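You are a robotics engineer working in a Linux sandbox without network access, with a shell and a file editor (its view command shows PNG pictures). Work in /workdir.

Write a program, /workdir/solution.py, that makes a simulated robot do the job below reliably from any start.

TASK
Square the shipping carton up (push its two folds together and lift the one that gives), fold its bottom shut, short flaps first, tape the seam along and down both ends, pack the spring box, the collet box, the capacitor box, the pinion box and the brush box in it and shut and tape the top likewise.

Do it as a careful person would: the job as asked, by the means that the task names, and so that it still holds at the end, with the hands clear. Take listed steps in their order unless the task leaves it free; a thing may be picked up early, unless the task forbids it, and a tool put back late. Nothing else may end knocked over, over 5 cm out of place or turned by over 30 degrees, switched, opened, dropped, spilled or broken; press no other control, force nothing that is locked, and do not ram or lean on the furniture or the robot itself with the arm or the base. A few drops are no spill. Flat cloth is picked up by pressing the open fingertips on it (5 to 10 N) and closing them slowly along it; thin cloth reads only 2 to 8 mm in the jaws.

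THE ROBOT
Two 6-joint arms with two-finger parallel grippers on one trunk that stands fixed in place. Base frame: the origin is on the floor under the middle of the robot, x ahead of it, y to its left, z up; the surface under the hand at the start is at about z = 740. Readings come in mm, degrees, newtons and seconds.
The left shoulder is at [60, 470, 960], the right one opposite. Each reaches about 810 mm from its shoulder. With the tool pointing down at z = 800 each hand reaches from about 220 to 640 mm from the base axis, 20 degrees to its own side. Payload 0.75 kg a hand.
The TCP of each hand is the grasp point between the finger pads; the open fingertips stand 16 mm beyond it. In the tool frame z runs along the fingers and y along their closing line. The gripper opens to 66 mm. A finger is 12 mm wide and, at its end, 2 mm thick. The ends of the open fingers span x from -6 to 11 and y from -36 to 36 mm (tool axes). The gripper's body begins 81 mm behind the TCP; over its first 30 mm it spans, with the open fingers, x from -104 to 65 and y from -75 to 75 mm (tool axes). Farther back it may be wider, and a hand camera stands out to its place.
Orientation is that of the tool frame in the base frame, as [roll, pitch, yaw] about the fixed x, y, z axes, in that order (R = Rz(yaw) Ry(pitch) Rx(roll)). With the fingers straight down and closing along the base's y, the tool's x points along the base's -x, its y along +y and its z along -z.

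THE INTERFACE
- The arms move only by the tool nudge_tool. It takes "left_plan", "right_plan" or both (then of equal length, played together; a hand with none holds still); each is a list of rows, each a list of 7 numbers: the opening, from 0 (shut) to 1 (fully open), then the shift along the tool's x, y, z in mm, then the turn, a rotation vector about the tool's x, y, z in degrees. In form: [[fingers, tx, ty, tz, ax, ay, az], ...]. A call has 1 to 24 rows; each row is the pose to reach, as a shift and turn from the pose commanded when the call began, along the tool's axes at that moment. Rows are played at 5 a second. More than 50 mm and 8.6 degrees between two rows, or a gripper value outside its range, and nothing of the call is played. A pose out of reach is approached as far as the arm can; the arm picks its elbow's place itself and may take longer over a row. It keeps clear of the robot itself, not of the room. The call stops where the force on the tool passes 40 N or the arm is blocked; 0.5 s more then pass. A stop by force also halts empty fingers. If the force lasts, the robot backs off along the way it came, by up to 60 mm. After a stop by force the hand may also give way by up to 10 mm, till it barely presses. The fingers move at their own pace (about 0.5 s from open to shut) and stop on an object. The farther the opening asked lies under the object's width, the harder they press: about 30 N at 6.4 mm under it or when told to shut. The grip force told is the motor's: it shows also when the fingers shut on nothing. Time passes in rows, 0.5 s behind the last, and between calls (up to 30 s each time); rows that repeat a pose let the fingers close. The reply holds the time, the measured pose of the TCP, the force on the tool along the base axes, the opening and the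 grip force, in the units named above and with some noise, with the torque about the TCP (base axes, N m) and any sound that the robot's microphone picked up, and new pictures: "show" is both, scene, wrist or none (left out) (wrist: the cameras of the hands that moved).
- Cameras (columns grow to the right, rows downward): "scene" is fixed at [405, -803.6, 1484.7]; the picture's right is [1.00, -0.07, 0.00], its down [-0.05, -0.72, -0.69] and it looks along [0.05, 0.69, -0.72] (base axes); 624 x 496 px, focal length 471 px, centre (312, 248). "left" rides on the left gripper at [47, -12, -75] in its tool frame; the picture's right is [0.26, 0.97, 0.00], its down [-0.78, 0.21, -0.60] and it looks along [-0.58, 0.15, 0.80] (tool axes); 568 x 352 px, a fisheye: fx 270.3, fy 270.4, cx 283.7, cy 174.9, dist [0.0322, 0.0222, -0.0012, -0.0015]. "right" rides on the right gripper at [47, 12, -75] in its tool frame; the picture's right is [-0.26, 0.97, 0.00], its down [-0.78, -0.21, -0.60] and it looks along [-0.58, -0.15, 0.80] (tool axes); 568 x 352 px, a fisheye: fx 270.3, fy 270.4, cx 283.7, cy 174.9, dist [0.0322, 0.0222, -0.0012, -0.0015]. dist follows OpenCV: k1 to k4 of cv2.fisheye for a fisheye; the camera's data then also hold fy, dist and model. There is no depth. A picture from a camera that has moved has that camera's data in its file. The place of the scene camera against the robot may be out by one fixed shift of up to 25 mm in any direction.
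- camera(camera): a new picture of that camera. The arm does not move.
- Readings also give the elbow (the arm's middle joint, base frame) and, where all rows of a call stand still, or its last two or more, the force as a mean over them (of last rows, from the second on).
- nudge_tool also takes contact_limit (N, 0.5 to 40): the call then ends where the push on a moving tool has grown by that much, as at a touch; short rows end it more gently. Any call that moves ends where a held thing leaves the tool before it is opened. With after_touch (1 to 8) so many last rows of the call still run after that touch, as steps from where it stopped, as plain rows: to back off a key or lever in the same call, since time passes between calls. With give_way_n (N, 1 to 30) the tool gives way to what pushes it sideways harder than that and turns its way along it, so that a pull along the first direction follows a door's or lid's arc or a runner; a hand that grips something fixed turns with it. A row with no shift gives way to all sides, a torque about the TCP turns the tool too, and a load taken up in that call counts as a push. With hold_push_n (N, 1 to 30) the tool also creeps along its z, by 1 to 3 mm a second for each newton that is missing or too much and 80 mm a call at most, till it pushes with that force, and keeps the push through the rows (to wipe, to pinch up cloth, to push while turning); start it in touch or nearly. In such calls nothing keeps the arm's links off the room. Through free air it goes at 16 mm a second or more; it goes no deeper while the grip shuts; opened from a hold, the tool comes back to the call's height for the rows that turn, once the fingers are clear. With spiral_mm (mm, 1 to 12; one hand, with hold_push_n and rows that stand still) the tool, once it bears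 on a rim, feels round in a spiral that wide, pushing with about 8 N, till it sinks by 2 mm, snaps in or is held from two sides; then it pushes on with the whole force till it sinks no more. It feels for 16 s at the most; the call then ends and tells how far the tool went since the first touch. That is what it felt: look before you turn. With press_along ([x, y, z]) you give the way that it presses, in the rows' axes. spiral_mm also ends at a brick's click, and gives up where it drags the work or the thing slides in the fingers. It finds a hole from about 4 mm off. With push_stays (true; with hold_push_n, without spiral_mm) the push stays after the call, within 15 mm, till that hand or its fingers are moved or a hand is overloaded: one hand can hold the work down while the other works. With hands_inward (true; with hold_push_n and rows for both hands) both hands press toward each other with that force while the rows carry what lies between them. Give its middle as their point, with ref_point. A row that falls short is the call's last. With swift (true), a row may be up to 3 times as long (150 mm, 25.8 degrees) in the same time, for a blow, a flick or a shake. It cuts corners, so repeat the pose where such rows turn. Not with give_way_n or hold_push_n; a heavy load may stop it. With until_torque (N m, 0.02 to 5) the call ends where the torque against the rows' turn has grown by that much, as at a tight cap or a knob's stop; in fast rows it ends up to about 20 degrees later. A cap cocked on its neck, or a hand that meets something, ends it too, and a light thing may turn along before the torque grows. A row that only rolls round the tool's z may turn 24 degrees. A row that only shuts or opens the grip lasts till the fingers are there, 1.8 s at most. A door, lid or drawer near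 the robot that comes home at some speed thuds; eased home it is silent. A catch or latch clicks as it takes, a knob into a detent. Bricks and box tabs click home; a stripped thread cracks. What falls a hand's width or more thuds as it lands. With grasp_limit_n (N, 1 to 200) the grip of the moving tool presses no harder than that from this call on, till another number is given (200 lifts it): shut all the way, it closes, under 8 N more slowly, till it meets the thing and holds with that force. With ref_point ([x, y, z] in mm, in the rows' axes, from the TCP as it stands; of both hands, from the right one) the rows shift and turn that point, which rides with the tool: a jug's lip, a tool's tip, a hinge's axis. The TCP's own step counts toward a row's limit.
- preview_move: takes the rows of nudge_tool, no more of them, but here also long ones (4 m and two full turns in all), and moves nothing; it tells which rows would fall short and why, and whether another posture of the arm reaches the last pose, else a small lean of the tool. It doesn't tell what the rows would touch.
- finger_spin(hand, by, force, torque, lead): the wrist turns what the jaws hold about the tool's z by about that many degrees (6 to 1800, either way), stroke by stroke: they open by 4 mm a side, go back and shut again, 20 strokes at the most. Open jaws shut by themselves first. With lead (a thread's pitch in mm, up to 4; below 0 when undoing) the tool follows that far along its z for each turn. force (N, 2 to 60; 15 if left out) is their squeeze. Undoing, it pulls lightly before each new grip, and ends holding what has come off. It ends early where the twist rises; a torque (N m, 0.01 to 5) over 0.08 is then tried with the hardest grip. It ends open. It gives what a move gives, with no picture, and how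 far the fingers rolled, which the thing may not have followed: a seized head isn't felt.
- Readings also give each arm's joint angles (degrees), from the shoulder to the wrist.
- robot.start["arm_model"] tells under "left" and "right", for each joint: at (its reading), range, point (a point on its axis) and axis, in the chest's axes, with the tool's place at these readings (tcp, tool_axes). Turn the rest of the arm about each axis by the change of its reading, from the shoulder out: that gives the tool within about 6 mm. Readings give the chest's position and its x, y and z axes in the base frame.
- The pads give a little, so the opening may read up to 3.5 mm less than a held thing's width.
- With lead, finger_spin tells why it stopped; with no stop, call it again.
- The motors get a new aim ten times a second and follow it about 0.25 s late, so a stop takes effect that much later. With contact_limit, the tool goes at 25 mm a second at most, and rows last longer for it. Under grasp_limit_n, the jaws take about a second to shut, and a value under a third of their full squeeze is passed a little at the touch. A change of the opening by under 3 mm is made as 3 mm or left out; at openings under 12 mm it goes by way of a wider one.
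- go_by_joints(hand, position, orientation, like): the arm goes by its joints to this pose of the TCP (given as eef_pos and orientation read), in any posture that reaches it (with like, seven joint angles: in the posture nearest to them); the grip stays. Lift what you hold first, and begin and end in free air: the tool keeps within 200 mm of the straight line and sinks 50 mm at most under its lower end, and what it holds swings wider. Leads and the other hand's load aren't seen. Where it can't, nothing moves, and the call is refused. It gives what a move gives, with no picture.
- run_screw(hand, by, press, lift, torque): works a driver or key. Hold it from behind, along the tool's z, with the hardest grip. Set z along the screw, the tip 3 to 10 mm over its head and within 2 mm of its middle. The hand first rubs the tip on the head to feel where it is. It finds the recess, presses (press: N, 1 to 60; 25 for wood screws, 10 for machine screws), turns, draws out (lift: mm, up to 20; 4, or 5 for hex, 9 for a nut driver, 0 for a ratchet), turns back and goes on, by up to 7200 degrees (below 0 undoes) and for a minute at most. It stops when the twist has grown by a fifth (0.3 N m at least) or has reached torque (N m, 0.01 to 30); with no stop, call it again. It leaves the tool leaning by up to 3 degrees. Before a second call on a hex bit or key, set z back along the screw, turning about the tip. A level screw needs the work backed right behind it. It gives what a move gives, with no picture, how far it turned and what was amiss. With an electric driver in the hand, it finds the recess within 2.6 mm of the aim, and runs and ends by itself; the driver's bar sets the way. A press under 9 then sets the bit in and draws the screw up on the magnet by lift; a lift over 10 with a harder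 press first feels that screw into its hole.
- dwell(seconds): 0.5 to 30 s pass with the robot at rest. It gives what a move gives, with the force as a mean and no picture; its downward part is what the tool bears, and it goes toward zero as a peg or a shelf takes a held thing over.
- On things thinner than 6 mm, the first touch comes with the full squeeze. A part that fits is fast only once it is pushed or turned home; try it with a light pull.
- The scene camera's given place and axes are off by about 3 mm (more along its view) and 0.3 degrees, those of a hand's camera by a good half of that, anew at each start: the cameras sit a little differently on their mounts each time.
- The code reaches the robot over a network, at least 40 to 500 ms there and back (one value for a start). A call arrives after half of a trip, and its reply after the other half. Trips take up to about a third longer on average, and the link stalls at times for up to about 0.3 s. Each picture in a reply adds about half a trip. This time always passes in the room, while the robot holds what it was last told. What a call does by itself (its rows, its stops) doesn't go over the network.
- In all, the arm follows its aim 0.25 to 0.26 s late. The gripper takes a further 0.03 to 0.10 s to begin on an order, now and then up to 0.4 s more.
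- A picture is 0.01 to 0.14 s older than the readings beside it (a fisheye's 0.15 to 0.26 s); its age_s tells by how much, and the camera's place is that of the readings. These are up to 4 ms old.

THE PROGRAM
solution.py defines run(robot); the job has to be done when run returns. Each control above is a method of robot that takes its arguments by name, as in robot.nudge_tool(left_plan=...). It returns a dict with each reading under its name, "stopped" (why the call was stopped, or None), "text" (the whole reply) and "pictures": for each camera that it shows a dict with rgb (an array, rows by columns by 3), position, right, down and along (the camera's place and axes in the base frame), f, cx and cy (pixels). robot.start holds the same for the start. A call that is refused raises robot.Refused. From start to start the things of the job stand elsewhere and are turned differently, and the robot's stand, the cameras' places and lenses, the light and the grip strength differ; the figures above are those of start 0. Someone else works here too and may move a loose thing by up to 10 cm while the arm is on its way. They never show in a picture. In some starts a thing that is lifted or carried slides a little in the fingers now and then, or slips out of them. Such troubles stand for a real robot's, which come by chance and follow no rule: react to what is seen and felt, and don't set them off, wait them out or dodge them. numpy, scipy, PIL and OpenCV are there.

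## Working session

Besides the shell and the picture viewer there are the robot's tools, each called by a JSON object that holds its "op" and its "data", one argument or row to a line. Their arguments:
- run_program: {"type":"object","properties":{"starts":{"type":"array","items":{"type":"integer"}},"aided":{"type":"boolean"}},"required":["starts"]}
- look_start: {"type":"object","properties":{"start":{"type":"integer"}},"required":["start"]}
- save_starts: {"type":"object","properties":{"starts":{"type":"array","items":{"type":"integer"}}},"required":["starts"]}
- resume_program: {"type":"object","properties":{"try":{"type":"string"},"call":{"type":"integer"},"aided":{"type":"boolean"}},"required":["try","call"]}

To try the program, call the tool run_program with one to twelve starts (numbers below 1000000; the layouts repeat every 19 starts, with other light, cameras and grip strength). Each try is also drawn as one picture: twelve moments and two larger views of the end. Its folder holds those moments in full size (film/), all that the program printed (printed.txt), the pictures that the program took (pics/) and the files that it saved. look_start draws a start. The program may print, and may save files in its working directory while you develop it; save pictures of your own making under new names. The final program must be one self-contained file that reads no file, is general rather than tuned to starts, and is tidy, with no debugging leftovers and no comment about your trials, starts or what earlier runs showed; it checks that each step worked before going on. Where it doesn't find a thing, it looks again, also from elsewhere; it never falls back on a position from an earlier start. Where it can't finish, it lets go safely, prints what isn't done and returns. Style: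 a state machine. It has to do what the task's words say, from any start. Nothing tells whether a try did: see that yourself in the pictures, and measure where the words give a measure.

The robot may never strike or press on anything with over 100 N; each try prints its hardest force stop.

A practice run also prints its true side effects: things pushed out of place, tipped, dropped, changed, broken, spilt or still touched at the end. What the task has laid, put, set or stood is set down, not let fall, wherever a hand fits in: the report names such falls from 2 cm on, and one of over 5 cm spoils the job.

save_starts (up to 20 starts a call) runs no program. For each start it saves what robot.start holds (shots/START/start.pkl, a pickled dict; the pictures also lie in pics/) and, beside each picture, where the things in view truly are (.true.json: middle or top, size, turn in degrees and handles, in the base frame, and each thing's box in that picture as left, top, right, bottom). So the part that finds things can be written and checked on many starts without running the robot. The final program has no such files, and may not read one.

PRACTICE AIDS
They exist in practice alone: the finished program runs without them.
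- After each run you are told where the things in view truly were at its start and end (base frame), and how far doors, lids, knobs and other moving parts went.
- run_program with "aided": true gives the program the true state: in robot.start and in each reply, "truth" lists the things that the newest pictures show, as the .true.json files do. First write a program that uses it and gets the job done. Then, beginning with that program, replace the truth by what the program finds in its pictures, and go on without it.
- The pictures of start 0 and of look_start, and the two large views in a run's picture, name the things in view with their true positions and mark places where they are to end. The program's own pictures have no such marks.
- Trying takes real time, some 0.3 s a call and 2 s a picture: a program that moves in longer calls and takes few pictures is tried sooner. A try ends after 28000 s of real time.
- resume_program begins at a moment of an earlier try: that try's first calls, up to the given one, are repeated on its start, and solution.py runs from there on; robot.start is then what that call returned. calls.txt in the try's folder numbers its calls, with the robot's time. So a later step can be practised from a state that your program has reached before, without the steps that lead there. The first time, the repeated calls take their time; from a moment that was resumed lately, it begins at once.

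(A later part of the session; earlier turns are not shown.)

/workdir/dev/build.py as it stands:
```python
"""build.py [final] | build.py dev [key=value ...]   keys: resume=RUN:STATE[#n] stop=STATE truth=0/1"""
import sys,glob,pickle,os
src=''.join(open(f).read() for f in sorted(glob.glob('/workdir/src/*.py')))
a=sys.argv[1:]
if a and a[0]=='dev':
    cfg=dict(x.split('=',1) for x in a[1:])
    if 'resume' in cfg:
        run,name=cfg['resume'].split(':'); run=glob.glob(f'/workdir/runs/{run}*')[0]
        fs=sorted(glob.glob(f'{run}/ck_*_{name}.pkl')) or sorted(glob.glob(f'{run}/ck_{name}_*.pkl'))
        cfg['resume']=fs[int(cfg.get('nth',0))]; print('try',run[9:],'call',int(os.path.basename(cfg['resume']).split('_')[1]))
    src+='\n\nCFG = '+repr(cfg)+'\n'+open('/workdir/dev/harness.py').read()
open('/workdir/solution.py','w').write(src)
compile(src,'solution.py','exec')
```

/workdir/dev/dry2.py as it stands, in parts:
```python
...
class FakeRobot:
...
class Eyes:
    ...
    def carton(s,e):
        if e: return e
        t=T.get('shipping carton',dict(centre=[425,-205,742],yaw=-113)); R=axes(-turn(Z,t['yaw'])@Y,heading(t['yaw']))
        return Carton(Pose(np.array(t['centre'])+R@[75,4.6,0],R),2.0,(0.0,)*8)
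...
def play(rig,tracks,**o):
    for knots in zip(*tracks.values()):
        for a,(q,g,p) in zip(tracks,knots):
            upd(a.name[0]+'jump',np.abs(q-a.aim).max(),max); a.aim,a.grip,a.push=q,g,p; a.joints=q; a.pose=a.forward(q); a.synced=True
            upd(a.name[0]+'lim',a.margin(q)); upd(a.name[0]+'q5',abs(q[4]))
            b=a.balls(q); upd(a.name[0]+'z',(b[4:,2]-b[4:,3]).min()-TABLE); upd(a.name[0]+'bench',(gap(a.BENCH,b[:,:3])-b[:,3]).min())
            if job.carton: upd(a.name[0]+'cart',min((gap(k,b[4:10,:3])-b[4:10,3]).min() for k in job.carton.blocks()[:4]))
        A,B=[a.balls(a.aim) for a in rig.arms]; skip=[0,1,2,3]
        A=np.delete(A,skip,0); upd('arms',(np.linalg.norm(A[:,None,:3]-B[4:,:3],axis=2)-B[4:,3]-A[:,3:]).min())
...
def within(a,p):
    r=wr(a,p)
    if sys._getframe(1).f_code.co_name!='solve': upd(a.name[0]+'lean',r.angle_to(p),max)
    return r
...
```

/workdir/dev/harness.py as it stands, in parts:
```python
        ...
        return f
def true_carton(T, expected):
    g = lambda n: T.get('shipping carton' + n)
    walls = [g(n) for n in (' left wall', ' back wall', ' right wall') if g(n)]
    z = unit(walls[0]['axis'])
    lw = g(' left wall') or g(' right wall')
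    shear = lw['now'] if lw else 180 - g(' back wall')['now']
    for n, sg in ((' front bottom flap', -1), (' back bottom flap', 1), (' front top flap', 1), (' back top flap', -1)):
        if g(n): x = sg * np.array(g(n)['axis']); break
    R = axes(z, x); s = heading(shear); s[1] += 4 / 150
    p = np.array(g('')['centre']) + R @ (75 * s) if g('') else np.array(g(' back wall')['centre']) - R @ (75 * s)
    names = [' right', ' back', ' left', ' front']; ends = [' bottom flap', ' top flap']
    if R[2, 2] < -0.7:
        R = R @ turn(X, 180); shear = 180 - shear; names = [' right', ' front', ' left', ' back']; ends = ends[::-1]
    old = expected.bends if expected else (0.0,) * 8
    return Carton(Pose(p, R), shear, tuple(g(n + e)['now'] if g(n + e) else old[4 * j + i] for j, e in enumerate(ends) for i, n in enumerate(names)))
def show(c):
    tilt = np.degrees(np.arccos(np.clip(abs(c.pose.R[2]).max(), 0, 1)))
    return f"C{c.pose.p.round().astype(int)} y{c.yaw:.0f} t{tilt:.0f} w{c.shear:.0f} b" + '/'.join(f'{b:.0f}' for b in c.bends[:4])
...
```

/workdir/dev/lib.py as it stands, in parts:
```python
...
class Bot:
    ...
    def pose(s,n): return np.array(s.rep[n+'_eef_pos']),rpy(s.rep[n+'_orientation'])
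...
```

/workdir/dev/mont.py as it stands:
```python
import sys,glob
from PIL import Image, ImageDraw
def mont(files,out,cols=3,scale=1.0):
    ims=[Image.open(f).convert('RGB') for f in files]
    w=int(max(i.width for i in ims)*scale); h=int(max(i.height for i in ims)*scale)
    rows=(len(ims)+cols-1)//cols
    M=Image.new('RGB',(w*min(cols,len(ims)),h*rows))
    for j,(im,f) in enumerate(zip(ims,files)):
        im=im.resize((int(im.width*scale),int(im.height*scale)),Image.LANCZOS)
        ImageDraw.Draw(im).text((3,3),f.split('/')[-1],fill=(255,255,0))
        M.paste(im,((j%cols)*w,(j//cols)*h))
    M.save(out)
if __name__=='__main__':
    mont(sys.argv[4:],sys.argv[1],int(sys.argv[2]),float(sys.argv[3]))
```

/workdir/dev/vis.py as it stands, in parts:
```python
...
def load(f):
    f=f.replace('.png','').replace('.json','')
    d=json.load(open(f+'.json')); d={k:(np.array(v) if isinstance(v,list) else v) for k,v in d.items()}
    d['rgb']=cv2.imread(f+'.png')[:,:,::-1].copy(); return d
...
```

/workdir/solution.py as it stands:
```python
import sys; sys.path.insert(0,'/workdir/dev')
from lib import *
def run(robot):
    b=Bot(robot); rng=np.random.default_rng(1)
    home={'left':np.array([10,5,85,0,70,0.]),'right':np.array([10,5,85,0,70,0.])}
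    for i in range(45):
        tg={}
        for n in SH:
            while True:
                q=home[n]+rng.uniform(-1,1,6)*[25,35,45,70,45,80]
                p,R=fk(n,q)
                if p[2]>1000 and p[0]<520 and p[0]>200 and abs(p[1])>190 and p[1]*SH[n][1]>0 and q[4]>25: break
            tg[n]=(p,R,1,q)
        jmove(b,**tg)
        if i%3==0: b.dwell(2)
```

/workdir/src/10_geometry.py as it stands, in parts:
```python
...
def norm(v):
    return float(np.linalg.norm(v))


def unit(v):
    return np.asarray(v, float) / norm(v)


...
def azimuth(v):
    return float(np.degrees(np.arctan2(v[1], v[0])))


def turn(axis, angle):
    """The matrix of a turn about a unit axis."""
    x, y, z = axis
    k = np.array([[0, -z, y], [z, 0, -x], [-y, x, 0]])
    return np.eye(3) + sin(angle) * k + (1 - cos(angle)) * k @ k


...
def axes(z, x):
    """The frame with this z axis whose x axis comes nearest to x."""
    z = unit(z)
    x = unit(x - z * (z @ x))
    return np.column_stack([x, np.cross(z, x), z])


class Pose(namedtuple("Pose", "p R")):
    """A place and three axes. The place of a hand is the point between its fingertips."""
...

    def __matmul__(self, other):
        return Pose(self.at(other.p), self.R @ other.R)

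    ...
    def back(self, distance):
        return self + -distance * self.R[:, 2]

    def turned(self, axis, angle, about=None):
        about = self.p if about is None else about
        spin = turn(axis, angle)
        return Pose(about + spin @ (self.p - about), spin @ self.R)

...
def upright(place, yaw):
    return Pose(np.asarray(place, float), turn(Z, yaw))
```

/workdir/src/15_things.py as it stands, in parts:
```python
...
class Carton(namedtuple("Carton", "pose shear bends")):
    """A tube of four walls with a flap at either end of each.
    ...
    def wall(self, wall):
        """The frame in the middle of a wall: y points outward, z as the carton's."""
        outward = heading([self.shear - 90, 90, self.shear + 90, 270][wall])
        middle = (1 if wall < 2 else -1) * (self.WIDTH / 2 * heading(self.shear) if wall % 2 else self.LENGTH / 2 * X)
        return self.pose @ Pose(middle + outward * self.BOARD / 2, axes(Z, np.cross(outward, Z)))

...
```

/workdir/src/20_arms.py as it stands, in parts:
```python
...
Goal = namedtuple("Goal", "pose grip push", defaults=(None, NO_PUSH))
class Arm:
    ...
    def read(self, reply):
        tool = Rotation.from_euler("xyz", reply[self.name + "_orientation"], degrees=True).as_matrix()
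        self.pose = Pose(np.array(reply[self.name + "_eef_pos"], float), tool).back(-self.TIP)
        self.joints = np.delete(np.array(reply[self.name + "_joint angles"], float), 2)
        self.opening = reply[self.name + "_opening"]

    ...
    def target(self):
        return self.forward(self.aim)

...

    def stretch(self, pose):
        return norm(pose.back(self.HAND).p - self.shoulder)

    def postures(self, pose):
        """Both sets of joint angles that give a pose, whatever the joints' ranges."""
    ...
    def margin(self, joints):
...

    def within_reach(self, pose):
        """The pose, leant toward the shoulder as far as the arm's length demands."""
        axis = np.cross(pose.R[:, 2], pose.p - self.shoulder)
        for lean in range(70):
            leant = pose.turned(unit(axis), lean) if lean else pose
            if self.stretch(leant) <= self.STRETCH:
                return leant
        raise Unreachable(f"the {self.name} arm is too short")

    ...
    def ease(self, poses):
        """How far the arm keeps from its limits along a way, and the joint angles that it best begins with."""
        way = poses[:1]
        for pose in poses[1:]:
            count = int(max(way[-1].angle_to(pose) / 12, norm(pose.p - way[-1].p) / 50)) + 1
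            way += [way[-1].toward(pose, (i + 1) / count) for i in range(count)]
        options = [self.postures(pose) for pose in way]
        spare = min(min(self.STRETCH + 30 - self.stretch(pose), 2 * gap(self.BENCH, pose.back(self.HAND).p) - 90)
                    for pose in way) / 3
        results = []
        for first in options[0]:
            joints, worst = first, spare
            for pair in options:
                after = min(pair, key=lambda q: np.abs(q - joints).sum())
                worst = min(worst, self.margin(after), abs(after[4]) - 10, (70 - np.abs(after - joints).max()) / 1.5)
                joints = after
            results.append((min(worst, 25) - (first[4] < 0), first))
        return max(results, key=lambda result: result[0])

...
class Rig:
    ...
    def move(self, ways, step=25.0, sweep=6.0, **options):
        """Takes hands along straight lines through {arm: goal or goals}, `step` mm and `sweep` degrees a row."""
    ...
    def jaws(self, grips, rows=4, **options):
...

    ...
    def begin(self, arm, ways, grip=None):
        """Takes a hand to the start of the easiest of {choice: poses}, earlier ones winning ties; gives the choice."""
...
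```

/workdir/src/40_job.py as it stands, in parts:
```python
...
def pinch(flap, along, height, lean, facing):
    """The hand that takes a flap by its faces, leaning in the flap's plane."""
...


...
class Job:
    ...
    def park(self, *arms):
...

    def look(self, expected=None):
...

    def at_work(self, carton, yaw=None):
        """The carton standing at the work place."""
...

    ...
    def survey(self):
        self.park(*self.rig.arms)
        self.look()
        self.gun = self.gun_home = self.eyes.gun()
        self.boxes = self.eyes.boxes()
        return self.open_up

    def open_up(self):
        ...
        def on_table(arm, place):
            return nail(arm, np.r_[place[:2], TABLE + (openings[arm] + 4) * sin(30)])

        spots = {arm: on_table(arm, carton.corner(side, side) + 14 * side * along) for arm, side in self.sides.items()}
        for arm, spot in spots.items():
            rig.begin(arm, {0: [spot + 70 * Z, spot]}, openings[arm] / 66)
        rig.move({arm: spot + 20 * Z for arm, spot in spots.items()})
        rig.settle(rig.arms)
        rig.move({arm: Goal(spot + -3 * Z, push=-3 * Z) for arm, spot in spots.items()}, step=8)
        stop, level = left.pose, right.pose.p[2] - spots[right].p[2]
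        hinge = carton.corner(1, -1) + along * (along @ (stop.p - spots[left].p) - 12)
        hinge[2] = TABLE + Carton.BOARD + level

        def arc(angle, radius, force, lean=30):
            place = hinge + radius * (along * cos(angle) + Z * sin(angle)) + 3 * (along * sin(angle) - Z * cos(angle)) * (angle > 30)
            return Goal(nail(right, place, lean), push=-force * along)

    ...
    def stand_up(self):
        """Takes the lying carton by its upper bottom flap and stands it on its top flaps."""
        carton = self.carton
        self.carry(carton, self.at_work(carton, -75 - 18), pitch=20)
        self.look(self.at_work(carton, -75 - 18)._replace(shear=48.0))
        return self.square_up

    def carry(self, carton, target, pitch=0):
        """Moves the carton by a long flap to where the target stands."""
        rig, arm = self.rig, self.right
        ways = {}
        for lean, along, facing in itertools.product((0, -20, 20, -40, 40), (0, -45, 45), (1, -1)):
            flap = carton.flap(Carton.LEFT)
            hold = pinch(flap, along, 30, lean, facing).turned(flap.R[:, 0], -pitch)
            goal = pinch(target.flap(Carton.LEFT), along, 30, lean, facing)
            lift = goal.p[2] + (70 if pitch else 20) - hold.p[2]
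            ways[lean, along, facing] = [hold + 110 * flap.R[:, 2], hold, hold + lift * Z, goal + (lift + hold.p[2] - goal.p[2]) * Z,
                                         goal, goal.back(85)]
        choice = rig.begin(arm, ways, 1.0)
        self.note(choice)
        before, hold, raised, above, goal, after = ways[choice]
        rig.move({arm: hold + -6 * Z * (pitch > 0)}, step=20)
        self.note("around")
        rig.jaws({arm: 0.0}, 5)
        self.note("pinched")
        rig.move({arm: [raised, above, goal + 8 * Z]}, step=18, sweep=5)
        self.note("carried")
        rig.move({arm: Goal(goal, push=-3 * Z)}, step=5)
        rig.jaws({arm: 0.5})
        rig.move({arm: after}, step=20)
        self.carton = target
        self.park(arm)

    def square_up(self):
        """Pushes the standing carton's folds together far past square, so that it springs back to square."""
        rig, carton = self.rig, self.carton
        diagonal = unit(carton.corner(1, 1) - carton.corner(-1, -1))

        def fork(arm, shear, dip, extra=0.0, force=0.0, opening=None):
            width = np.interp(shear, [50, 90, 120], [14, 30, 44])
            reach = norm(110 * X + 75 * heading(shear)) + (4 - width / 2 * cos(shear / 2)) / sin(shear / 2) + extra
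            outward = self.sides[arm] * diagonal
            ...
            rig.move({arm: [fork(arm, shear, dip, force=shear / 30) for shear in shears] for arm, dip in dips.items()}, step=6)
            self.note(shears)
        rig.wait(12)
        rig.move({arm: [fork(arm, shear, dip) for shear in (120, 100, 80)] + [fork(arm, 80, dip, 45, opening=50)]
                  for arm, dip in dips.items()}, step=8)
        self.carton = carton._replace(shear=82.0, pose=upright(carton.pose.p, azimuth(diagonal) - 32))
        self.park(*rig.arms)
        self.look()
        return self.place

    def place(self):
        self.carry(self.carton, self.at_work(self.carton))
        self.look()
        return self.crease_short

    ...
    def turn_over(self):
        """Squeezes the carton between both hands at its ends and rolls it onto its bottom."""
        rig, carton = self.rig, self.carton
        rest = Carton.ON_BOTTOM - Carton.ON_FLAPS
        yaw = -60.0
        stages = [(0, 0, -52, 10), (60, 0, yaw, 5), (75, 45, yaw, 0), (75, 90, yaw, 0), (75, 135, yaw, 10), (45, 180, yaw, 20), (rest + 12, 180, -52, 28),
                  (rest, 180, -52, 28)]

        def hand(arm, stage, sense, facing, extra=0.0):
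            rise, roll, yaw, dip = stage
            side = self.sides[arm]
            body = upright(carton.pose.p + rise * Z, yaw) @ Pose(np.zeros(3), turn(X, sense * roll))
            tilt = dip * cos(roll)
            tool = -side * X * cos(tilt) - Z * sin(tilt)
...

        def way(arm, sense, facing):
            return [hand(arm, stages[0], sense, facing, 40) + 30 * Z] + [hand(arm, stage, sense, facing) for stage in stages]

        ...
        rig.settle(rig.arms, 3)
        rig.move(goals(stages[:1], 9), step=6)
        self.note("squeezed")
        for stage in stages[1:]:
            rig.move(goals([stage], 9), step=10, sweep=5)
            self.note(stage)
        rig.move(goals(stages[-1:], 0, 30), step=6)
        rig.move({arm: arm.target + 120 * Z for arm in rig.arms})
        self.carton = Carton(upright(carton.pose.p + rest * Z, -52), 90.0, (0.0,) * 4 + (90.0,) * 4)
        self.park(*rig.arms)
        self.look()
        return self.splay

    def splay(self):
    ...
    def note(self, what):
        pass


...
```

```bash
cd /workdir; python - <<'E'
s=open('/workdir/src/10_geometry.py').read()
s=s.replace('''    def __matmul__(self, other):''','''    def __sub__(self, shift):
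        return Pose(self.p - shift, self.R)

    def __matmul__(self, other):''')
s=s.replace("return self + -distance * self.R[:, 2]","return self - distance * self.R[:, 2]")
open('/workdir/src/10_geometry.py','w').write(s)
s=open('/workdir/src/40_job.py').read()
s=s.replace("+ -3 * Z","- 3 * Z").replace("+ -6 * Z","- 6 * Z")
open('/workdir/src/40_job.py','w').write(s)
E
cd dev; time python dry2.py 18
```

```text
survey         []
open_up       llim=21 []
stand_up      rbench=-42 rlim=25 [(0, 0, 1)]
square_up     lcart=-8 lflips=2 llim=20 rcart=-7 rlim=25 [[10, 30], [70, 85, 100]]
place         rlean=11 rlim=16 [(0, 0, 1)]
crease_short  rcart=22 [(15, 1), (15, 1)]
fold_short    lcart=27 llim=17 rcart=27 rlean=4 rlim=10 []
fold_long     lcart=22 llim=24 lq5=24 [[(-50, 15), (25, 25)], (0.0, 30)]
take_gun      rq5=18 rz=-62 [10]
tape          arms=-1 llean=10 llim=8 rlim=20 []
put_gun       rlim=24 rq5=18 rz=-68 []
18 turn_over FAIL the left arm finds no way to do that there
real	0m4.116s
user	0m4.133s
sys	0m0.042s
```

```bash
cd /workdir/dev; cat > an8.py <<'E'
from dry2 import *
import dry2
r=FakeRobot(18); L,R=Arm('left',r.start),Arm('right',r.start)
def hand(side,stage,sense,facing,W=(445,-160)):
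    rise,roll,yaw,dip=stage
    body=upright([*W,864+rise],yaw)@Pose(np.zeros(3),turn(X,sense*roll)); tilt=dip*cos(roll)
    return body@Pose(np.array([side*114,0,-22]),axes(-side*X*cos(tilt)-Z*sin(tilt),facing*Z))
for y0,y1 in((-52,-60),(-52,-80),(-60,-90),(-45,-45)):
  for d0 in(0,10,28):
    st=[(0,0,y0,d0),(60,0,y1,d0/2),(75,45,y1,0),(75,90,y1,0),(75,135,y1,10),(45,180,y1,20),(-73,180,y0,28)]
    print(y0,y1,d0,[[round(a.ease([hand(s,x,sense,f) for x in st])[0]) for sense in(1,-1) for f in(1,-1)] for a,s in((L,-1),(R,1))])
st=[(0,0,-52,10),(60,0,-60,5),(75,45,-60,0),(75,90,-60,0),(75,135,-60,10),(45,180,-60,20),(-73,180,-52,28)]
for a,s in((L,-1),(R,1)):
    for x in st: print(a.name,x,*a.postures(hand(s,x,1,-1)),round(a.stretch(hand(s,x,1,-1))))
E
python an8.py
```

```text
-52 -60 0 [[-188, -187, -191, -187], [-15, -19, -19, -15]]
-52 -60 10 [[-187, -187, -191, -187], [-7, -16, -15, -7]]
-52 -60 28 [[-184, -187, -188, -187], [2, -16, -12, 2]]
-52 -80 0 [[-181, -56, -182, -182], [-15, -19, -19, -15]]
-52 -80 10 [[-178, -56, -182, -182], [-7, -15, -15, -7]]
-52 -80 28 [[-56, -55, -52, -182], [2, -4, -4, 2]]
-60 -90 0 [[-4, -4, -7, -6], [-1, -10, -10, -1]]
-60 -90 10 [[-4, -4, -6, -5], [4, -5, -5, 4]]
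-60 -90 28 [[-3, -4, -3, -2], [11, 6, 6, 11]]
-45 -45 0 [[-16, -15, -15, -16], [-19, -29, -27, -19]]
-45 -45 10 [[3, 4, 4, 3], [-16, -29, -27, -16]]
-45 -45 28 [[14, 15, 15, 14], [-13, -29, -27, -13]]
left (0, 0, -52, 10) [  64.   45.  103. -164.   48.  172.] [ 64.  45. 103.  16. -48.  -8.] 423
left (60, 0, -60, 5) [  57.   37.  106.  177.   48. -178.] [ 57.  37. 106.  -3. -48.   2.] 411
left (75, 45, -60, 0) [ 55.  37. 106. 174.  53. 139.] [ 55.  37. 106.  -6. -53. -41.] 411
left (75, 90, -60, 0) [ 54.  35. 106. 173.  51.  95.] [ 54.  35. 106.  -7. -51. -85.] 411
left (75, 135, -60, 10) [ 53.  30. 105. 161.  42.  58.] [  53.   30.  105.  -19.  -42. -122.] 413
left (45, 180, -60, 20) [ 57.  28. 103. 173.  20.   6.] [  57.   28.  103.   -7.  -20. -174.] 424
left (-73, 180, -52, 28) [  63.   42.   98. -155.   24.  -18.] [ 63.  42.  98.  25. -24. 162.] 439
right (0, 0, -52, 10) [   5.   75.   34.   68.  117. -118.] [   5.   75.   34. -112. -117.   62.] 594
right (60, 0, -60, 5) [   3.   59.   60.   71.  111. -123.] [   3.   59.   60. -109. -111.   57.] 552
right (75, 45, -60, 0) [   3.   62.   53.   78.  114. -163.] [   3.   62.   53. -102. -114.   17.] 566
right (75, 90, -60, 0) [  4.  61.  51.  79. 114. 156.] [   4.   61.   51. -101. -114.  -24.] 571
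right (75, 135, -60, 10) [  4.  61.  45.  76. 118. 115.] [   4.   61.   45. -104. -118.  -65.] 581
right (45, 180, -60, 20) [  4.  49.  62.  61. 105.  60.] [   4.   49.   62. -119. -105. -120.] 546
right (-73, 180, -52, 28) [  7.  66.  46.  51. 104.  55.] [   7.   66.   46. -129. -104. -125.] 579
```

```bash
cd /workdir/dev; cat > an8.py <<'E'
from dry2 import *
r=FakeRobot(18); L,R=Arm('left',r.start),Arm('right',r.start)
def hand(side,stage,sense,facing,W=(445,-160)):
    rise,roll,yaw,dip,swing=stage
    body=upright([*W,864+rise],yaw)@Pose(np.zeros(3),turn(X,sense*roll)); tilt=dip*cos(roll)
    return body@Pose(np.array([side*(114+28*abs(sin(swing))),0,-22]),turn(Z,-swing)@axes(-side*X*cos(tilt)-Z*sin(tilt),facing*Z))
for y1 in(-75,-85,-95):
  for d0,sw in((0,0),(10,0),(10,-15),(10,15),(25,0),(25,15),(25,25),(32,15),(32,0)):
    st=[(0,0,-45,d0,sw),(20,0,(y1-45)/2,d0,sw/2),(60,0,y1,10,0),(75,45,y1,0,0),(75,90,y1,0,0),(75,135,y1,10,0),(45,180,y1,20,0),(-73,180,y1,25,0)]
    print(y1,d0,sw,[[round(a.ease([hand(s,x,sense,f) for x in st])[0]) for sense in(1,-1) for f in(1,-1)] for a,s in((L,-1),(R,1))])
E
python an8.py
```

```text
-75 0 0 [[-183, -16, -183, -182], [-19, -25, -25, -19]]
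-75 10 0 [[-181, 3, -182, -182], [-16, -22, -22, -16]]
-75 10 -15 [[-175, -1, -182, -182], [-15, -34, -34, -15]]
-75 10 15 [[-179, 19, -182, -182], [-3, -7, -7, -3]]
-75 25 0 [[-59, 11, -58, -182], [-11, -18, -18, -11]]
-75 25 15 [[-57, 13, -56, -182], [6, -2, 0, 6]]
-75 25 25 [[17, 16, 11, 12], [13, -2, 0, 13]]
-75 32 15 [[-42, 2, -41, -182], [10, -2, 0, 10]]
-75 32 0 [[-44, -1, -43, -182], [-6, -14, -14, -6]]
-85 0 0 [[-180, -16, -183, -183], [-19, -25, -25, -19]]
-85 10 0 [[-177, 3, -183, -183], [-16, -22, -22, -16]]
-85 10 -15 [[-179, -1, -183, -183], [-15, -34, -34, -15]]
-85 10 15 [[-182, 18, -183, -183], [-3, -7, -7, -3]]
-85 25 0 [[-54, 12, -53, -183], [-11, -18, -18, -11]]
-85 25 15 [[-61, 13, -183, -183], [6, 1, 1, 6]]
-85 25 25 [[17, 16, 11, 12], [13, 6, 7, 13]]
-85 32 15 [[-49, 2, -48, -183], [10, 5, 5, 10]]
-85 32 0 [[-33, -3, -32, -183], [-6, -14, -14, -6]]
-95 0 0 [[-182, -16, -185, -185], [-19, -25, -25, -19]]
-95 10 0 [[-180, 3, -185, -185], [-16, -22, -22, -16]]
-95 10 -15 [[-176, -1, -185, -185], [-15, -34, -34, -15]]
-95 10 15 [[-178, 12, -185, -185], [-3, -7, -7, -3]]
-95 25 0 [[-58, 11, -57, -185], [-11, -18, -18, -11]]
-95 25 15 [[-57, 12, -56, -185], [6, 1, 1, 6]]
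-95 25 25 [[13, 12, 11, 12], [13, 11, 11, 13]]
-95 32 15 [[-43, 2, -42, -185], [10, 5, 5, 10]]
-95 32 0 [[-40, 0, -39, -185], [-6, -14, -14, -6]]
```

```bash
cd /workdir; python - <<'E'
s=open('/workdir/src/40_job.py').read()
a=s.index("        yaw = -60.0\n"); b=s.index("        def way(arm, sense")
s=s[:a]+'''        stages = [(0, 0, carton.yaw, 25, 25), (20, 0, carton.yaw / 2 - 45, 25, 12), (60, 0, -90, 10, 0), (75, 45, -90, 0, 0),
                  (75, 90, -90, 0, 0), (75, 135, -90, 10, 0), (45, 180, -90, 20, 0), (rest + 12, 180, -90, 25, 0), (rest, 180, -90, 25, 0)]

        def hand(arm, stage, sense, facing, extra=0.0):
            rise, roll, yaw, dip, swing = stage
            side = self.sides[arm]
            body = upright(carton.pose.p + rise * Z, yaw) @ Pose(np.zeros(3), turn(X, sense * roll))
            tool = axes(-side * X * cos(dip * cos(roll)) - Z * sin(dip * cos(roll)), facing * Z)
            return body @ Pose(np.array([side * (114 + 30 * sin(swing) + extra), 0, -22]), turn(Z, -swing) @ tool)

'''+s[b:]
s=s.replace("rest * Z, -52), 90.0","rest * Z, -90), 90.0").replace("        return self.splay\n","        return self.place\n")
s=s.replace('''        self.look()
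        return self.crease_short

    def crease_short''','''        self.look()
        return self.splay if self.taped else self.crease_short

    def crease_short''')
s=s.replace('''        self.carry(self.carton, self.at_work(self.carton))
''','''        self.carry(self.carton, self.at_work(self.carton))
''')
open('/workdir/src/40_job.py','w').write(s)
s=open('/workdir/dev/dry2.py').read()
s=s.replace("            if job.carton:","            if DBG and (gap(a.BENCH,b[:,:3])-b[:,3]).min()<0: print(a.name,q,a.pose.p,(gap(a.BENCH,b[:,:3])-b[:,3]).argmin(),b[(gap(a.BENCH,b[:,:3])-b[:,3]).argmin()])\n            if job.carton:").replace("st={}","st={}; DBG=__import__('os').environ.get('DBG')")
open('/workdir/dev/dry2.py','w').write(s)
E
cd dev; DBG=1 python dry2.py 18
```

```text
survey         []
open_up       llim=21 []
right [ 77.  24. 130. -77.  72.  64.] [ 322. -223.  862.] 4 [ 204. -188.  864.   32.]
right [ 79.  25. 130. -79.  71.  65.] [ 314. -211.  856.] 4 [ 194. -183.  856.   32.]
right [ 81.  26. 130. -80.  71.  66.] [ 306. -201.  850.] 4 [ 184. -179.  849.   32.]
right [ 83.  28. 130. -82.  71.  67.] [ 298. -193.  844.] 4 [ 176. -176.  843.   32.]
right [ 84.  29. 130. -83.  71.  68.] [ 291. -186.  840.] 4 [ 168. -174.  838.   32.]
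right [ 86.  29. 131. -84.  71.  69.] [ 285. -180.  836.] 4 [ 162. -173.  833.   32.]
right [ 87.  30. 131. -85.  71.  70.] [ 281. -176.  833.] 4 [ 157. -171.  830.   32.]
right [ 87.  30. 131. -85.  70.  70.] [ 277. -173.  830.] 4 [ 154. -171.  828.   32.]
right [ 88.  31. 131. -85.  70.  70.] [ 275. -171.  829.] 4 [ 152. -170.  826.   32.]
right [ 88.  31. 131. -85.  70.  70.] [ 274. -170.  829.] 4 [ 151. -170.  826.   32.]
right [ 84.  31. 130. -89.  69.  70.] [ 293. -170.  828.] 4 [ 169. -170.  825.   32.]
right [ 81.  31. 130. -92.  68.  70.] [ 311. -170.  827.] 4 [ 188. -170.  824.   32.]
right [ 77.  32. 129. -95.  67.  70.] [ 330. -170.  826.] 4 [ 206. -170.  823.   32.]
right [ 74.  32. 128. -98.  66.  69.] [ 348. -170.  825.] 6 [ 207. -170.  876.   45.]
stand_up      rbench=-42 rlim=25 [(0, 0, 1)]
square_up     lcart=-8 lflips=2 llim=20 rcart=-7 rlim=25 [[10, 30], [70, 85, 100]]
place         rlean=11 rlim=16 [(0, 0, 1)]
crease_short  rcart=22 [(15, 1), (15, 1)]
fold_short    lcart=27 llim=17 rcart=27 rlean=4 rlim=10 []
fold_long     lcart=22 llim=24 lq5=24 [[(-50, 15), (25, 25)], (0.0, 30)]
take_gun      rq5=18 rz=-62 [10]
tape          arms=-1 llean=10 llim=8 rlim=20 []
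put_gun       rlim=24 rq5=18 rz=-68 []
turn_over     llim=15 lq5=27 rlim=9 [(1, [1, 1]), (20, 0, -67.5, 25, 12)]
place         rlean=3 rlim=17 [(0, 0, 1)]
splay         llim=19 lq5=23 [(0, -40), (-55, -85)]
crease_short   [(15, 1), (15, 1)]
fold_short    lcart=27 llim=11 lq5=30 rcart=27 rlean=2 rlim=9 []
fold_long     llim=14 rflips=2 rlim=29 [[(-40, 20), (25, 25)], (-50.0, 30)]
take_gun      rq5=18 rz=-62 [10]
18 tape FAIL the left arm's joints end before [ 46.  68.  26.  37.  56. -57.]
```

```bash
cd /workdir; python - <<'E'
s=open('/workdir/src/20_arms.py').read()
s=s.replace('''    def stretch(self, pose):
        return norm(pose.back(self.HAND).p - self.shoulder)
''','''    def slack(self, pose):
        """How much farther out the wrist could be; the shoulder's range shortens a low reach."""
        wrist = pose.back(self.HAND).p - self.shoulder
        rise = 90 - self.CRANK - self.HIGH[1] + 0.5 - azimuth([norm(wrist[:2]), wrist[2]])
        return min(self.STRETCH, (self.UPPER + self.FORE) * cos(max(rise, 0))) - norm(wrist)
''')
s=s.replace("if self.stretch(leant) <= self.STRETCH:","if self.slack(leant) >= 0:")
s=s.replace('''        options = [self.postures(pose) for pose in way]
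        spare = min(min(self.STRETCH + 30 - self.stretch(pose), 2 * gap(self.BENCH, pose.back(self.HAND).p) - 90)
                    for pose in way) / 3
''','''        spare = min(min(10 + self.slack(pose) / 3, (gap(self.BENCH, pose.at(self.HAND_BALLS[:, :3])) - self.HAND_BALLS[:, 3]).min())
                    for pose in way)
        options = [self.postures(self.within_reach(pose)) for pose in way]
''')
s=s.replace("worst = min(worst, self.margin(after), abs(after[4]) - 10,","worst = min(worst, self.margin(after) + 8, abs(after[4]) - 10,")
open('/workdir/src/20_arms.py','w').write(s)
s=open('/workdir/src/40_job.py').read()
a=s.index("    def carry(self"); b=s.index("    def square_up")
s=s[:a]+'''    def carry(self, carton, target):
        """Moves the carton by a long flap to where the target stands."""
        rig, arm, flap = self.rig, self.right, carton.flap(Carton.LEFT)
        lying = carton.pose.R[2, 2] < 0.5
        ways = {}
        for dip, lean, along, facing in itertools.product((25, 35, 45) if lying else (0,), (0, -20, 20, -40), (0, -45, 45), (1, -1)):
            hold = pinch(flap, along, 35, lean, facing).turned(flap.R[:, 0], -dip) - 0.3 * dip * Z
            goal = pinch(target.flap(Carton.LEFT), along, 35, lean, facing)
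            height = goal.p[2] + (65 if lying else 20)
            ways[dip, lean, along, facing] = [hold.back(80), hold, hold + (height - hold.p[2]) * Z, goal + (height - goal.p[2]) * Z,
                                              goal, goal.back(75)]
        choice = rig.begin(arm, ways, 1.0)
        self.note(choice)
        _, hold, raised, above, goal, after = ways[choice]
        rig.move({arm: hold}, step=15)
        self.note("around")
        rig.move({arm: Goal(hold + choice[0] * Z, 0.0)}, step=8)
        rig.jaws({arm: 0.0}, 2)
        self.note("pinched")
        rig.move({arm: [raised, above, goal + 8 * Z]}, step=18, sweep=5)
        self.note("carried")
        rig.move({arm: Goal(goal, push=-3 * Z)}, step=5)
        rig.jaws({arm: 0.5})
        rig.move({arm: after}, step=20)
        self.carton = target
        self.park(arm)

'''+s[b:]
s=s.replace(", -75 - 18), pitch=20)",", -75 - 18))")
open('/workdir/src/40_job.py','w').write(s)
E
cd dev; python dry2.py 18; python dry2.py 17 | head -4;  python dry2.py 0 | head -4
```

```text
survey         []
open_up       llim=21 []
stand_up      rlean=26 rlim=29 [(45, 0, 45, 1)]
square_up     lcart=-8 lflips=2 llim=20 rcart=-6 rlim=20 [[10, 20], [70, 85, 100]]
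place         rlean=48 rlim=17 [(0, 0, -45, 1)]
crease_short  rcart=22 [(15, 1), (15, 1)]
fold_short    lcart=27 llim=17 rcart=27 rlean=4 rlim=10 []
fold_long     lcart=22 llean=8 llim=24 lq5=24 [[(-50, 15), (25, 25)], (0.0, 30)]
take_gun      rq5=18 rz=-62 [10]
tape          arms=-1 llean=10 llim=8 rlim=20 []
put_gun       rlim=24 rq5=18 rz=-68 []
turn_over     llim=15 lq5=27 rlim=9 [(1, [1, 1]), (20, 0, -67.5, 25, 12)]
place         rlean=38 rlim=17 [(0, 0, 0, 1)]
splay         llim=19 lq5=23 [(0, -40), (-55, -85)]
crease_short   [(15, 1), (15, 1)]
fold_short    lcart=27 llim=11 lq5=30 rcart=27 rlean=2 rlim=9 []
fold_long     llim=14 rlim=16 [[(-40, 20), (25, 25)], (-50.0, 30)]
take_gun      rq5=18 rz=-62 [10]
tape          arms=-0 llean=4 llim=2 lq5=26 rlim=28 rz=25 []
put_gun       rlim=24 rq5=18 rz=-68 []
survey        rlim=29 []
open_up       lq5=8 rlim=25 []
stand_up      rbench=27 rlean=26 rlim=8 rq5=28 [(35, 20, 45, -1)]
square_up     lcart=-8 lflips=2 llim=20 rcart=-6 rlim=20 [[10, 20], [70, 85, 100]]
survey        llim=17 []
open_up       llim=3 rlean=4 rlim=0 []
stand_up      rlean=26 [(25, 20, 0, -1)]
square_up     lcart=-8 lflips=2 llim=20 rcart=-6 rlim=20 [[10, 20], [70, 85, 100]]
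```

```bash
cd /workdir; python - <<'E'
s=open('/workdir/src/40_job.py').read()
s=s.replace('''        rig, arm, flap = self.rig, self.right, carton.flap(Carton.LEFT)
        lying = carton.pose.R[2, 2] < 0.5
''','''        rig, arm, lying = self.rig, self.right, carton.pose.R[2, 2] < 0.5
        taken = Carton.LEFT if lying else Carton.RIGHT
        flap = carton.flap(taken)
''').replace("goal = pinch(target.flap(Carton.LEFT), along","goal = pinch(target.flap(taken), along")
open('/workdir/src/40_job.py','w').write(s)
s=open('/workdir/dev/dry2.py').read()
s=s.replace("co_name!='solve'","co_name not in('solve','ease','<listcomp>')")
open('/workdir/dev/dry2.py','w').write(s)
E
python dev/build.py dev stop=crease_short
```

```text
(no output)
```

{"op": "run_program", "data": {
  "starts": [18],
  "aided": true
}}

```text
start 18: the program crashed; ended at 18 s after 7 calls; force stops 0; side effects: none; picture: runs/062_start18/film.png
truly, at the start (base frame, mm): shipping carton middle [463.0, -45.0, 742.0], turned -90.0 degrees; spring box middle [440.0, 269.0, 753.0], turned -82.0 degrees; shipping carton inside top [421.0, -45.0, 818.0], turned -90.0 degrees; collet box middle [370.0, 283.0, 755.0], turned -106.0 degrees; capacitor box middle [462.0, 148.0, 756.0], turned -169.0 degrees; pinion box middle [515.0, 281.0, 758.0], turned -7.0 degrees; brush box middle [593.0, 277.0, 752.0], turned 98.0 degrees; shipping carton front bottom flap middle [377.0, -44.0, 742.0], turned to 0.0 degrees (shut 90.0, open 0.0); shipping carton back bottom flap middle [376.0, -194.0, 751.0], turned to 0.0 degrees (shut 90.0, open 0.0); shipping carton left bottom flap middle [381.0, -9.0, 748.0], turned to 0.0 degrees (shut 90.0, open 0.0); shipping carton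 right bottom flap middle [380.0, -229.0, 744.0], turned to -0.0 degrees (shut 90.0, open 0.0); shipping carton left wall middle [463.0, -10.0, 748.0], turned to 2.0 degrees (shut 90.0, open 0.0); shipping carton back wall middle [462.0, -195.0, 751.0], turned to 178.0 degrees (shut 90.0, open 0.0); shipping carton right wall middle [462.0, -230.0, 744.0], turned to 2.0 degrees (shut 90.0, open 0.0); shipping carton front top flap middle [550.0, -45.0, 742.0], turned to 0.0 degrees (shut 90.0, open 0.0); shipping carton left top flap middle [546.0, -10.0, 748.0], turned to 0.0 degrees (shut 90.0, open 0.0)
truly, at the end (base frame, mm): shipping carton middle [463.0, -45.0, 742.0], turned -90.0 degrees; spring box middle [440.0, 269.0, 753.0], turned -82.0 degrees; shipping carton inside top [421.0, -45.0, 818.0], turned -90.0 degrees; collet box middle [370.0, 283.0, 755.0], turned -106.0 degrees; capacitor box middle [462.0, 148.0, 756.0], turned -169.0 degrees; pinion box middle [515.0, 281.0, 758.0], turned -7.0 degrees; brush box middle [593.0, 277.0, 752.0], turned 98.0 degrees
truly, parts that move: shipping carton front bottom flap turns from 90 (shut) to 0 (open) degrees: 0 at the start, 0 to 0 on the way, 0 at the end; shipping carton back bottom flap turns from 90 (shut) to 0 (open) degrees: 0 at the start, 0 to 0 on the way, 0 at the end; shipping carton left bottom flap turns from 90 (shut) to 0 (open) degrees: 0 at the start, 0 to 0 on the way, 0 at the end; shipping carton right bottom flap turns from 90 (shut) to 0 (open) degrees: -0 at the start, -0 to -0 on the way, -0 at the end; shipping carton left wall turns from 90 (shut) to 0 (open) degrees: 2 at the start, 2 to 2 on the way, 2 at the end; shipping carton back wall turns from 90 (shut) to 0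 (open) degrees: 178 at the start, 178 to 178 on the way, 178 at the end; shipping carton right wall turns from 90 (shut) to 0 (open) degrees: 2 at the start, 2 to 2 on the way, 2 at the end; shipping carton front top flap turns from 90 (shut) to 0 (open) degrees: 0 at the start, 0 to 0 on the way, 0 at the end
== #0 t=0 survey 
Traceback (most recent call last):
  File "solution.py", line 1029, in run
    state = state()
  File "solution.py", line 570, in survey
    self.look()
    ~~~~~~~~~^^
  File "solution.py", line 556, in look
    self.carton = self.eyes.carton(expected or self.carton)
                  ~~~~~~~~~~~~~~~~^^^^^^^^^^^^^^^^^^^^^^^^^
  File "solution.py", line 981, in carton
    def carton(s, expected): return true_carton(s.see(), expected)
                                    ~~~~~~~~~~~^^^^^^^^^^^^^^^^^^^
  File "solution.py", line 958, in true_carton
    z = unit(walls[0]['axis'])
             ~~~~~^^^
IndexError: list index out of range
```

View /workdir/runs/062_start18/pics/000_scene.png

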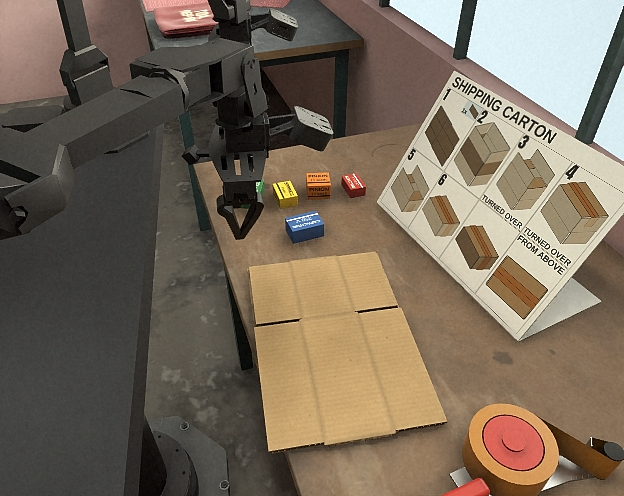

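```bash
cd /workdir; ls runs/062_start18/pics; cat runs/062_start18/calls.txt; python dev/mont.py view/a.png 3 0.7 runs/062_start18/film/0[048]*.png runs/062_start18/film/11*.png $(ls runs/062_start18/pics/*scene.png | tail -1)
```

```text
000_left.json
000_left.png
000_right.json
000_right.png
000_scene.json
000_scene.png
010_scene.json
010_scene.png
1 3.5 s nudge_tool
2 7.0 s nudge_tool
3 8.1 s go_by_joints
4 12.1 s nudge_tool
5 16.1 s nudge_tool
6 17.2 s go_by_joints
7 17.5 s camera
```

View /workdir/view/a.png

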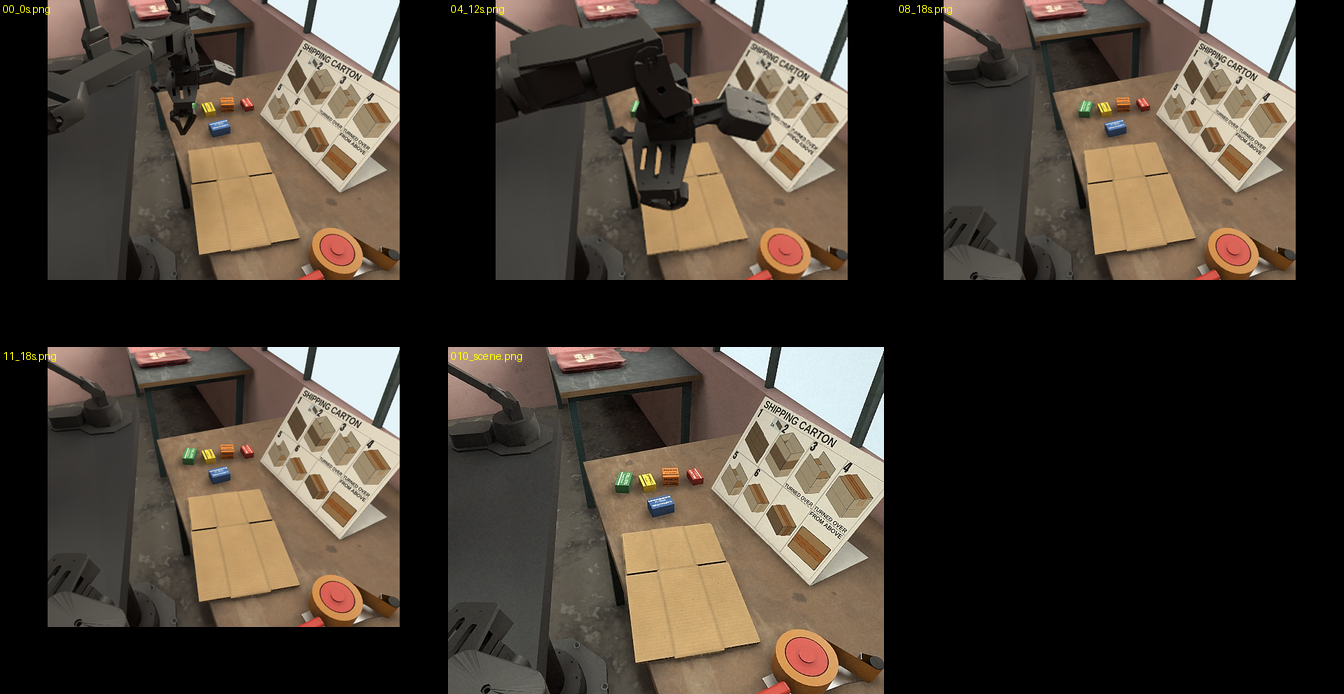

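```bash
cd /workdir; python - <<'E'
s=open('/workdir/dev/harness.py').read()
s=s.replace("    z = unit(walls[0]['axis'])\n","    if not walls: print('NO WALLS', list(T))\n    z = unit(walls[0]['axis'])\n")
open('/workdir/dev/harness.py','w').write(s)
E
python - <<'E'
import json
for s in (18,3,7):
  for c in ('scene','left','right'):
    print(s,c,[t['name'].replace('shipping carton','C') for t in json.load(open(f'/workdir/shots/{s}/pics/000_{c}.true.json'))['things']])
import pickle
lg=pickle.load(open('/workdir/runs/016_start18/log.pkl','rb'))
for e in lg[17:21]: print(e['kind'],[t['name'].replace('shipping carton','C') for t in e['rep'].get('truth',[])])
E
```

```text
18 scene ['C', 'spring box', 'C inside', 'collet box', 'capacitor box', 'pinion box', 'brush box', 'C front bottom flap', 'C back bottom flap', 'C left bottom flap', 'C right bottom flap', 'C left wall', 'C back wall', 'C right wall', 'C front top flap', 'C left top flap']
18 left ['C', 'spring box', 'C inside', 'collet box', 'capacitor box', 'pinion box', 'brush box', 'C front bottom flap', 'C back bottom flap', 'C left bottom flap', 'C right bottom flap', 'C left wall', 'C back wall', 'C right wall', 'C front top flap', 'C left top flap']
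18 right ['C', 'spring box', 'C inside', 'collet box', 'capacitor box', 'pinion box', 'brush box', 'C front bottom flap', 'C back bottom flap', 'C left bottom flap', 'C right bottom flap', 'C left wall', 'C back wall', 'C right wall', 'C front top flap', 'C left top flap']
3 scene ['C', 'spring box', 'C inside', 'collet box', 'capacitor box', 'pinion box', 'brush box', 'C left bottom flap', 'C left wall', 'C front bottom flap', 'C back bottom flap', 'C left top flap', 'C back wall', 'C front top flap', 'C back top flap']
3 left ['C', 'spring box', 'C inside', 'collet box', 'capacitor box', 'pinion box', 'brush box', 'C left bottom flap', 'C left wall', 'C front bottom flap', 'C back bottom flap', 'C left top flap', 'C back wall', 'C front top flap', 'C back top flap']
3 right ['C', 'spring box', 'C inside', 'collet box', 'capacitor box', 'pinion box', 'brush box', 'C left bottom flap', 'C left wall', 'C front bottom flap', 'C back bottom flap', 'C left top flap', 'C back wall', 'C front top flap', 'C back top flap']
7 scene ['spring box', 'C inside', 'collet box', 'capacitor box', 'pinion box', 'brush box', 'C back bottom flap', 'C front bottom flap', 'C right bottom flap', 'C back wall', 'C left bottom flap', 'C right wall', 'C left wall', 'C back top flap', 'C right top flap', 'C front top flap']
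7 left ['spring box', 'C inside', 'collet box', 'capacitor box', 'pinion box', 'brush box', 'C back bottom flap', 'C front bottom flap', 'C right bottom flap', 'C back wall', 'C left bottom flap', 'C right wall', 'C left wall', 'C back top flap', 'C right top flap', 'C front top flap']
7 right ['spring box', 'C inside', 'collet box', 'capacitor box', 'pinion box', 'brush box', 'C back bottom flap', 'C front bottom flap', 'C right bottom flap', 'C back wall', 'C left bottom flap', 'C right wall', 'C left wall', 'C back top flap', 'C right top flap', 'C front top flap']
cam ['C', 'spring box', 'C inside', 'collet box', 'capacitor box', 'pinion box', 'brush box', 'C left wall', 'C right wall', 'C left bottom flap', 'C left top flap', 'C right top flap', 'C right bottom flap', 'C back wall', 'C front bottom flap', 'C front top flap']
cam ['C', 'spring box', 'C inside', 'collet box', 'capacitor box', 'pinion box', 'brush box', 'C left wall', 'C right wall', 'C left bottom flap', 'C left top flap', 'C right top flap', 'C right bottom flap', 'C back wall', 'C front bottom flap', 'C front top flap']
cam ['C', 'spring box', 'C inside', 'collet box', 'capacitor box', 'pinion box', 'brush box', 'C left wall', 'C right wall', 'C left bottom flap', 'C left top flap', 'C right top flap', 'C right bottom flap', 'C back wall', 'C front bottom flap', 'C front top flap']
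nudge ['C', 'spring box', 'C inside', 'collet box', 'capacitor box', 'pinion box', 'brush box', 'C left wall', 'C right wall', 'C left bottom flap', 'C right top flap', 'C left top flap', 'C right bottom flap', 'C back wall', 'C back top flap', 'C front bottom flap']
```

```bash
cd /workdir; python - <<'E'
s=open('/workdir/dev/harness.py').read()
a=s.index("def true_carton"); b=s.index("    names = [' right', ' back'")
s=s[:a]+'''def true_carton(T, expected):
    g = lambda n: T.get('shipping carton' + n)
    def fit(shear):
        c = Carton(Pose(np.zeros(3), np.eye(3)), shear, (0.0,) * 8); A, B = [], []
        for i, n in enumerate([' right', ' back', ' left', ' front']):
            w = g(n + ' wall' if i < 3 else '')
            if w: A.append(c.wall(i).p); B.append(w['centre'])
            for j, e in enumerate([' bottom flap', ' top flap']):
                if g(n + e):
                    f = c.flap(i + 4 * j); A += [f.p, f.at([60, 0, 0])]; B += [g(n + e)['pivot'], np.array(g(n + e)['pivot']) + 60 * np.array(g(n + e)['axis'])]
        A, B = np.array(A), np.array(B); R = Rotation.align_vectors(B - B.mean(0), A - A.mean(0))[0].as_matrix(); p = B.mean(0) - R @ A.mean(0)
        return np.abs(A @ R.T + p - B).mean(), R, p
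    lw = g(' left wall') or g(' right wall')
    shear = lw['now'] if lw else optimize.minimize_scalar(lambda a: fit(a)[0], bounds=(1, 140)).x
    err, R, p = fit(shear)
    if err > 2: print('TRUTH FIT', err)
'''+s[b:]
open('/workdir/dev/harness.py','w').write(s)
E
python dev/build.py dev stop=crease_short; python - <<'E'
import runpy,json
g=runpy.run_path('/workdir/solution.py')
for s in (18,3,7):
    T={t['name']:t for t in json.load(open(f'/workdir/shots/{s}/pics/000_scene.true.json'))['things']}
    c=g['true_carton'](T,None); print(g['show'](c), c.pose.R)
E
```

```text
C[ 463 -120  746] y-90 t0 w2 b-0/0/0/0 [[-0. -0. -1.]
 [-1. -0.  0.]
 [-0.  1. -0.]]
C[ 453 -171  746] y-85 t0 w2 b0/0/0/0 [[ 0.1 -0.  -1. ]
 [-1.   0.  -0.1]
 [ 0.   1.  -0. ]]
C[ 441 -268  746] y-112 t0 w2 b-0/0/0/0 [[-0.4 -0.  -0.9]
 [-0.9 -0.   0.4]
 [-0.   1.  -0. ]]
```

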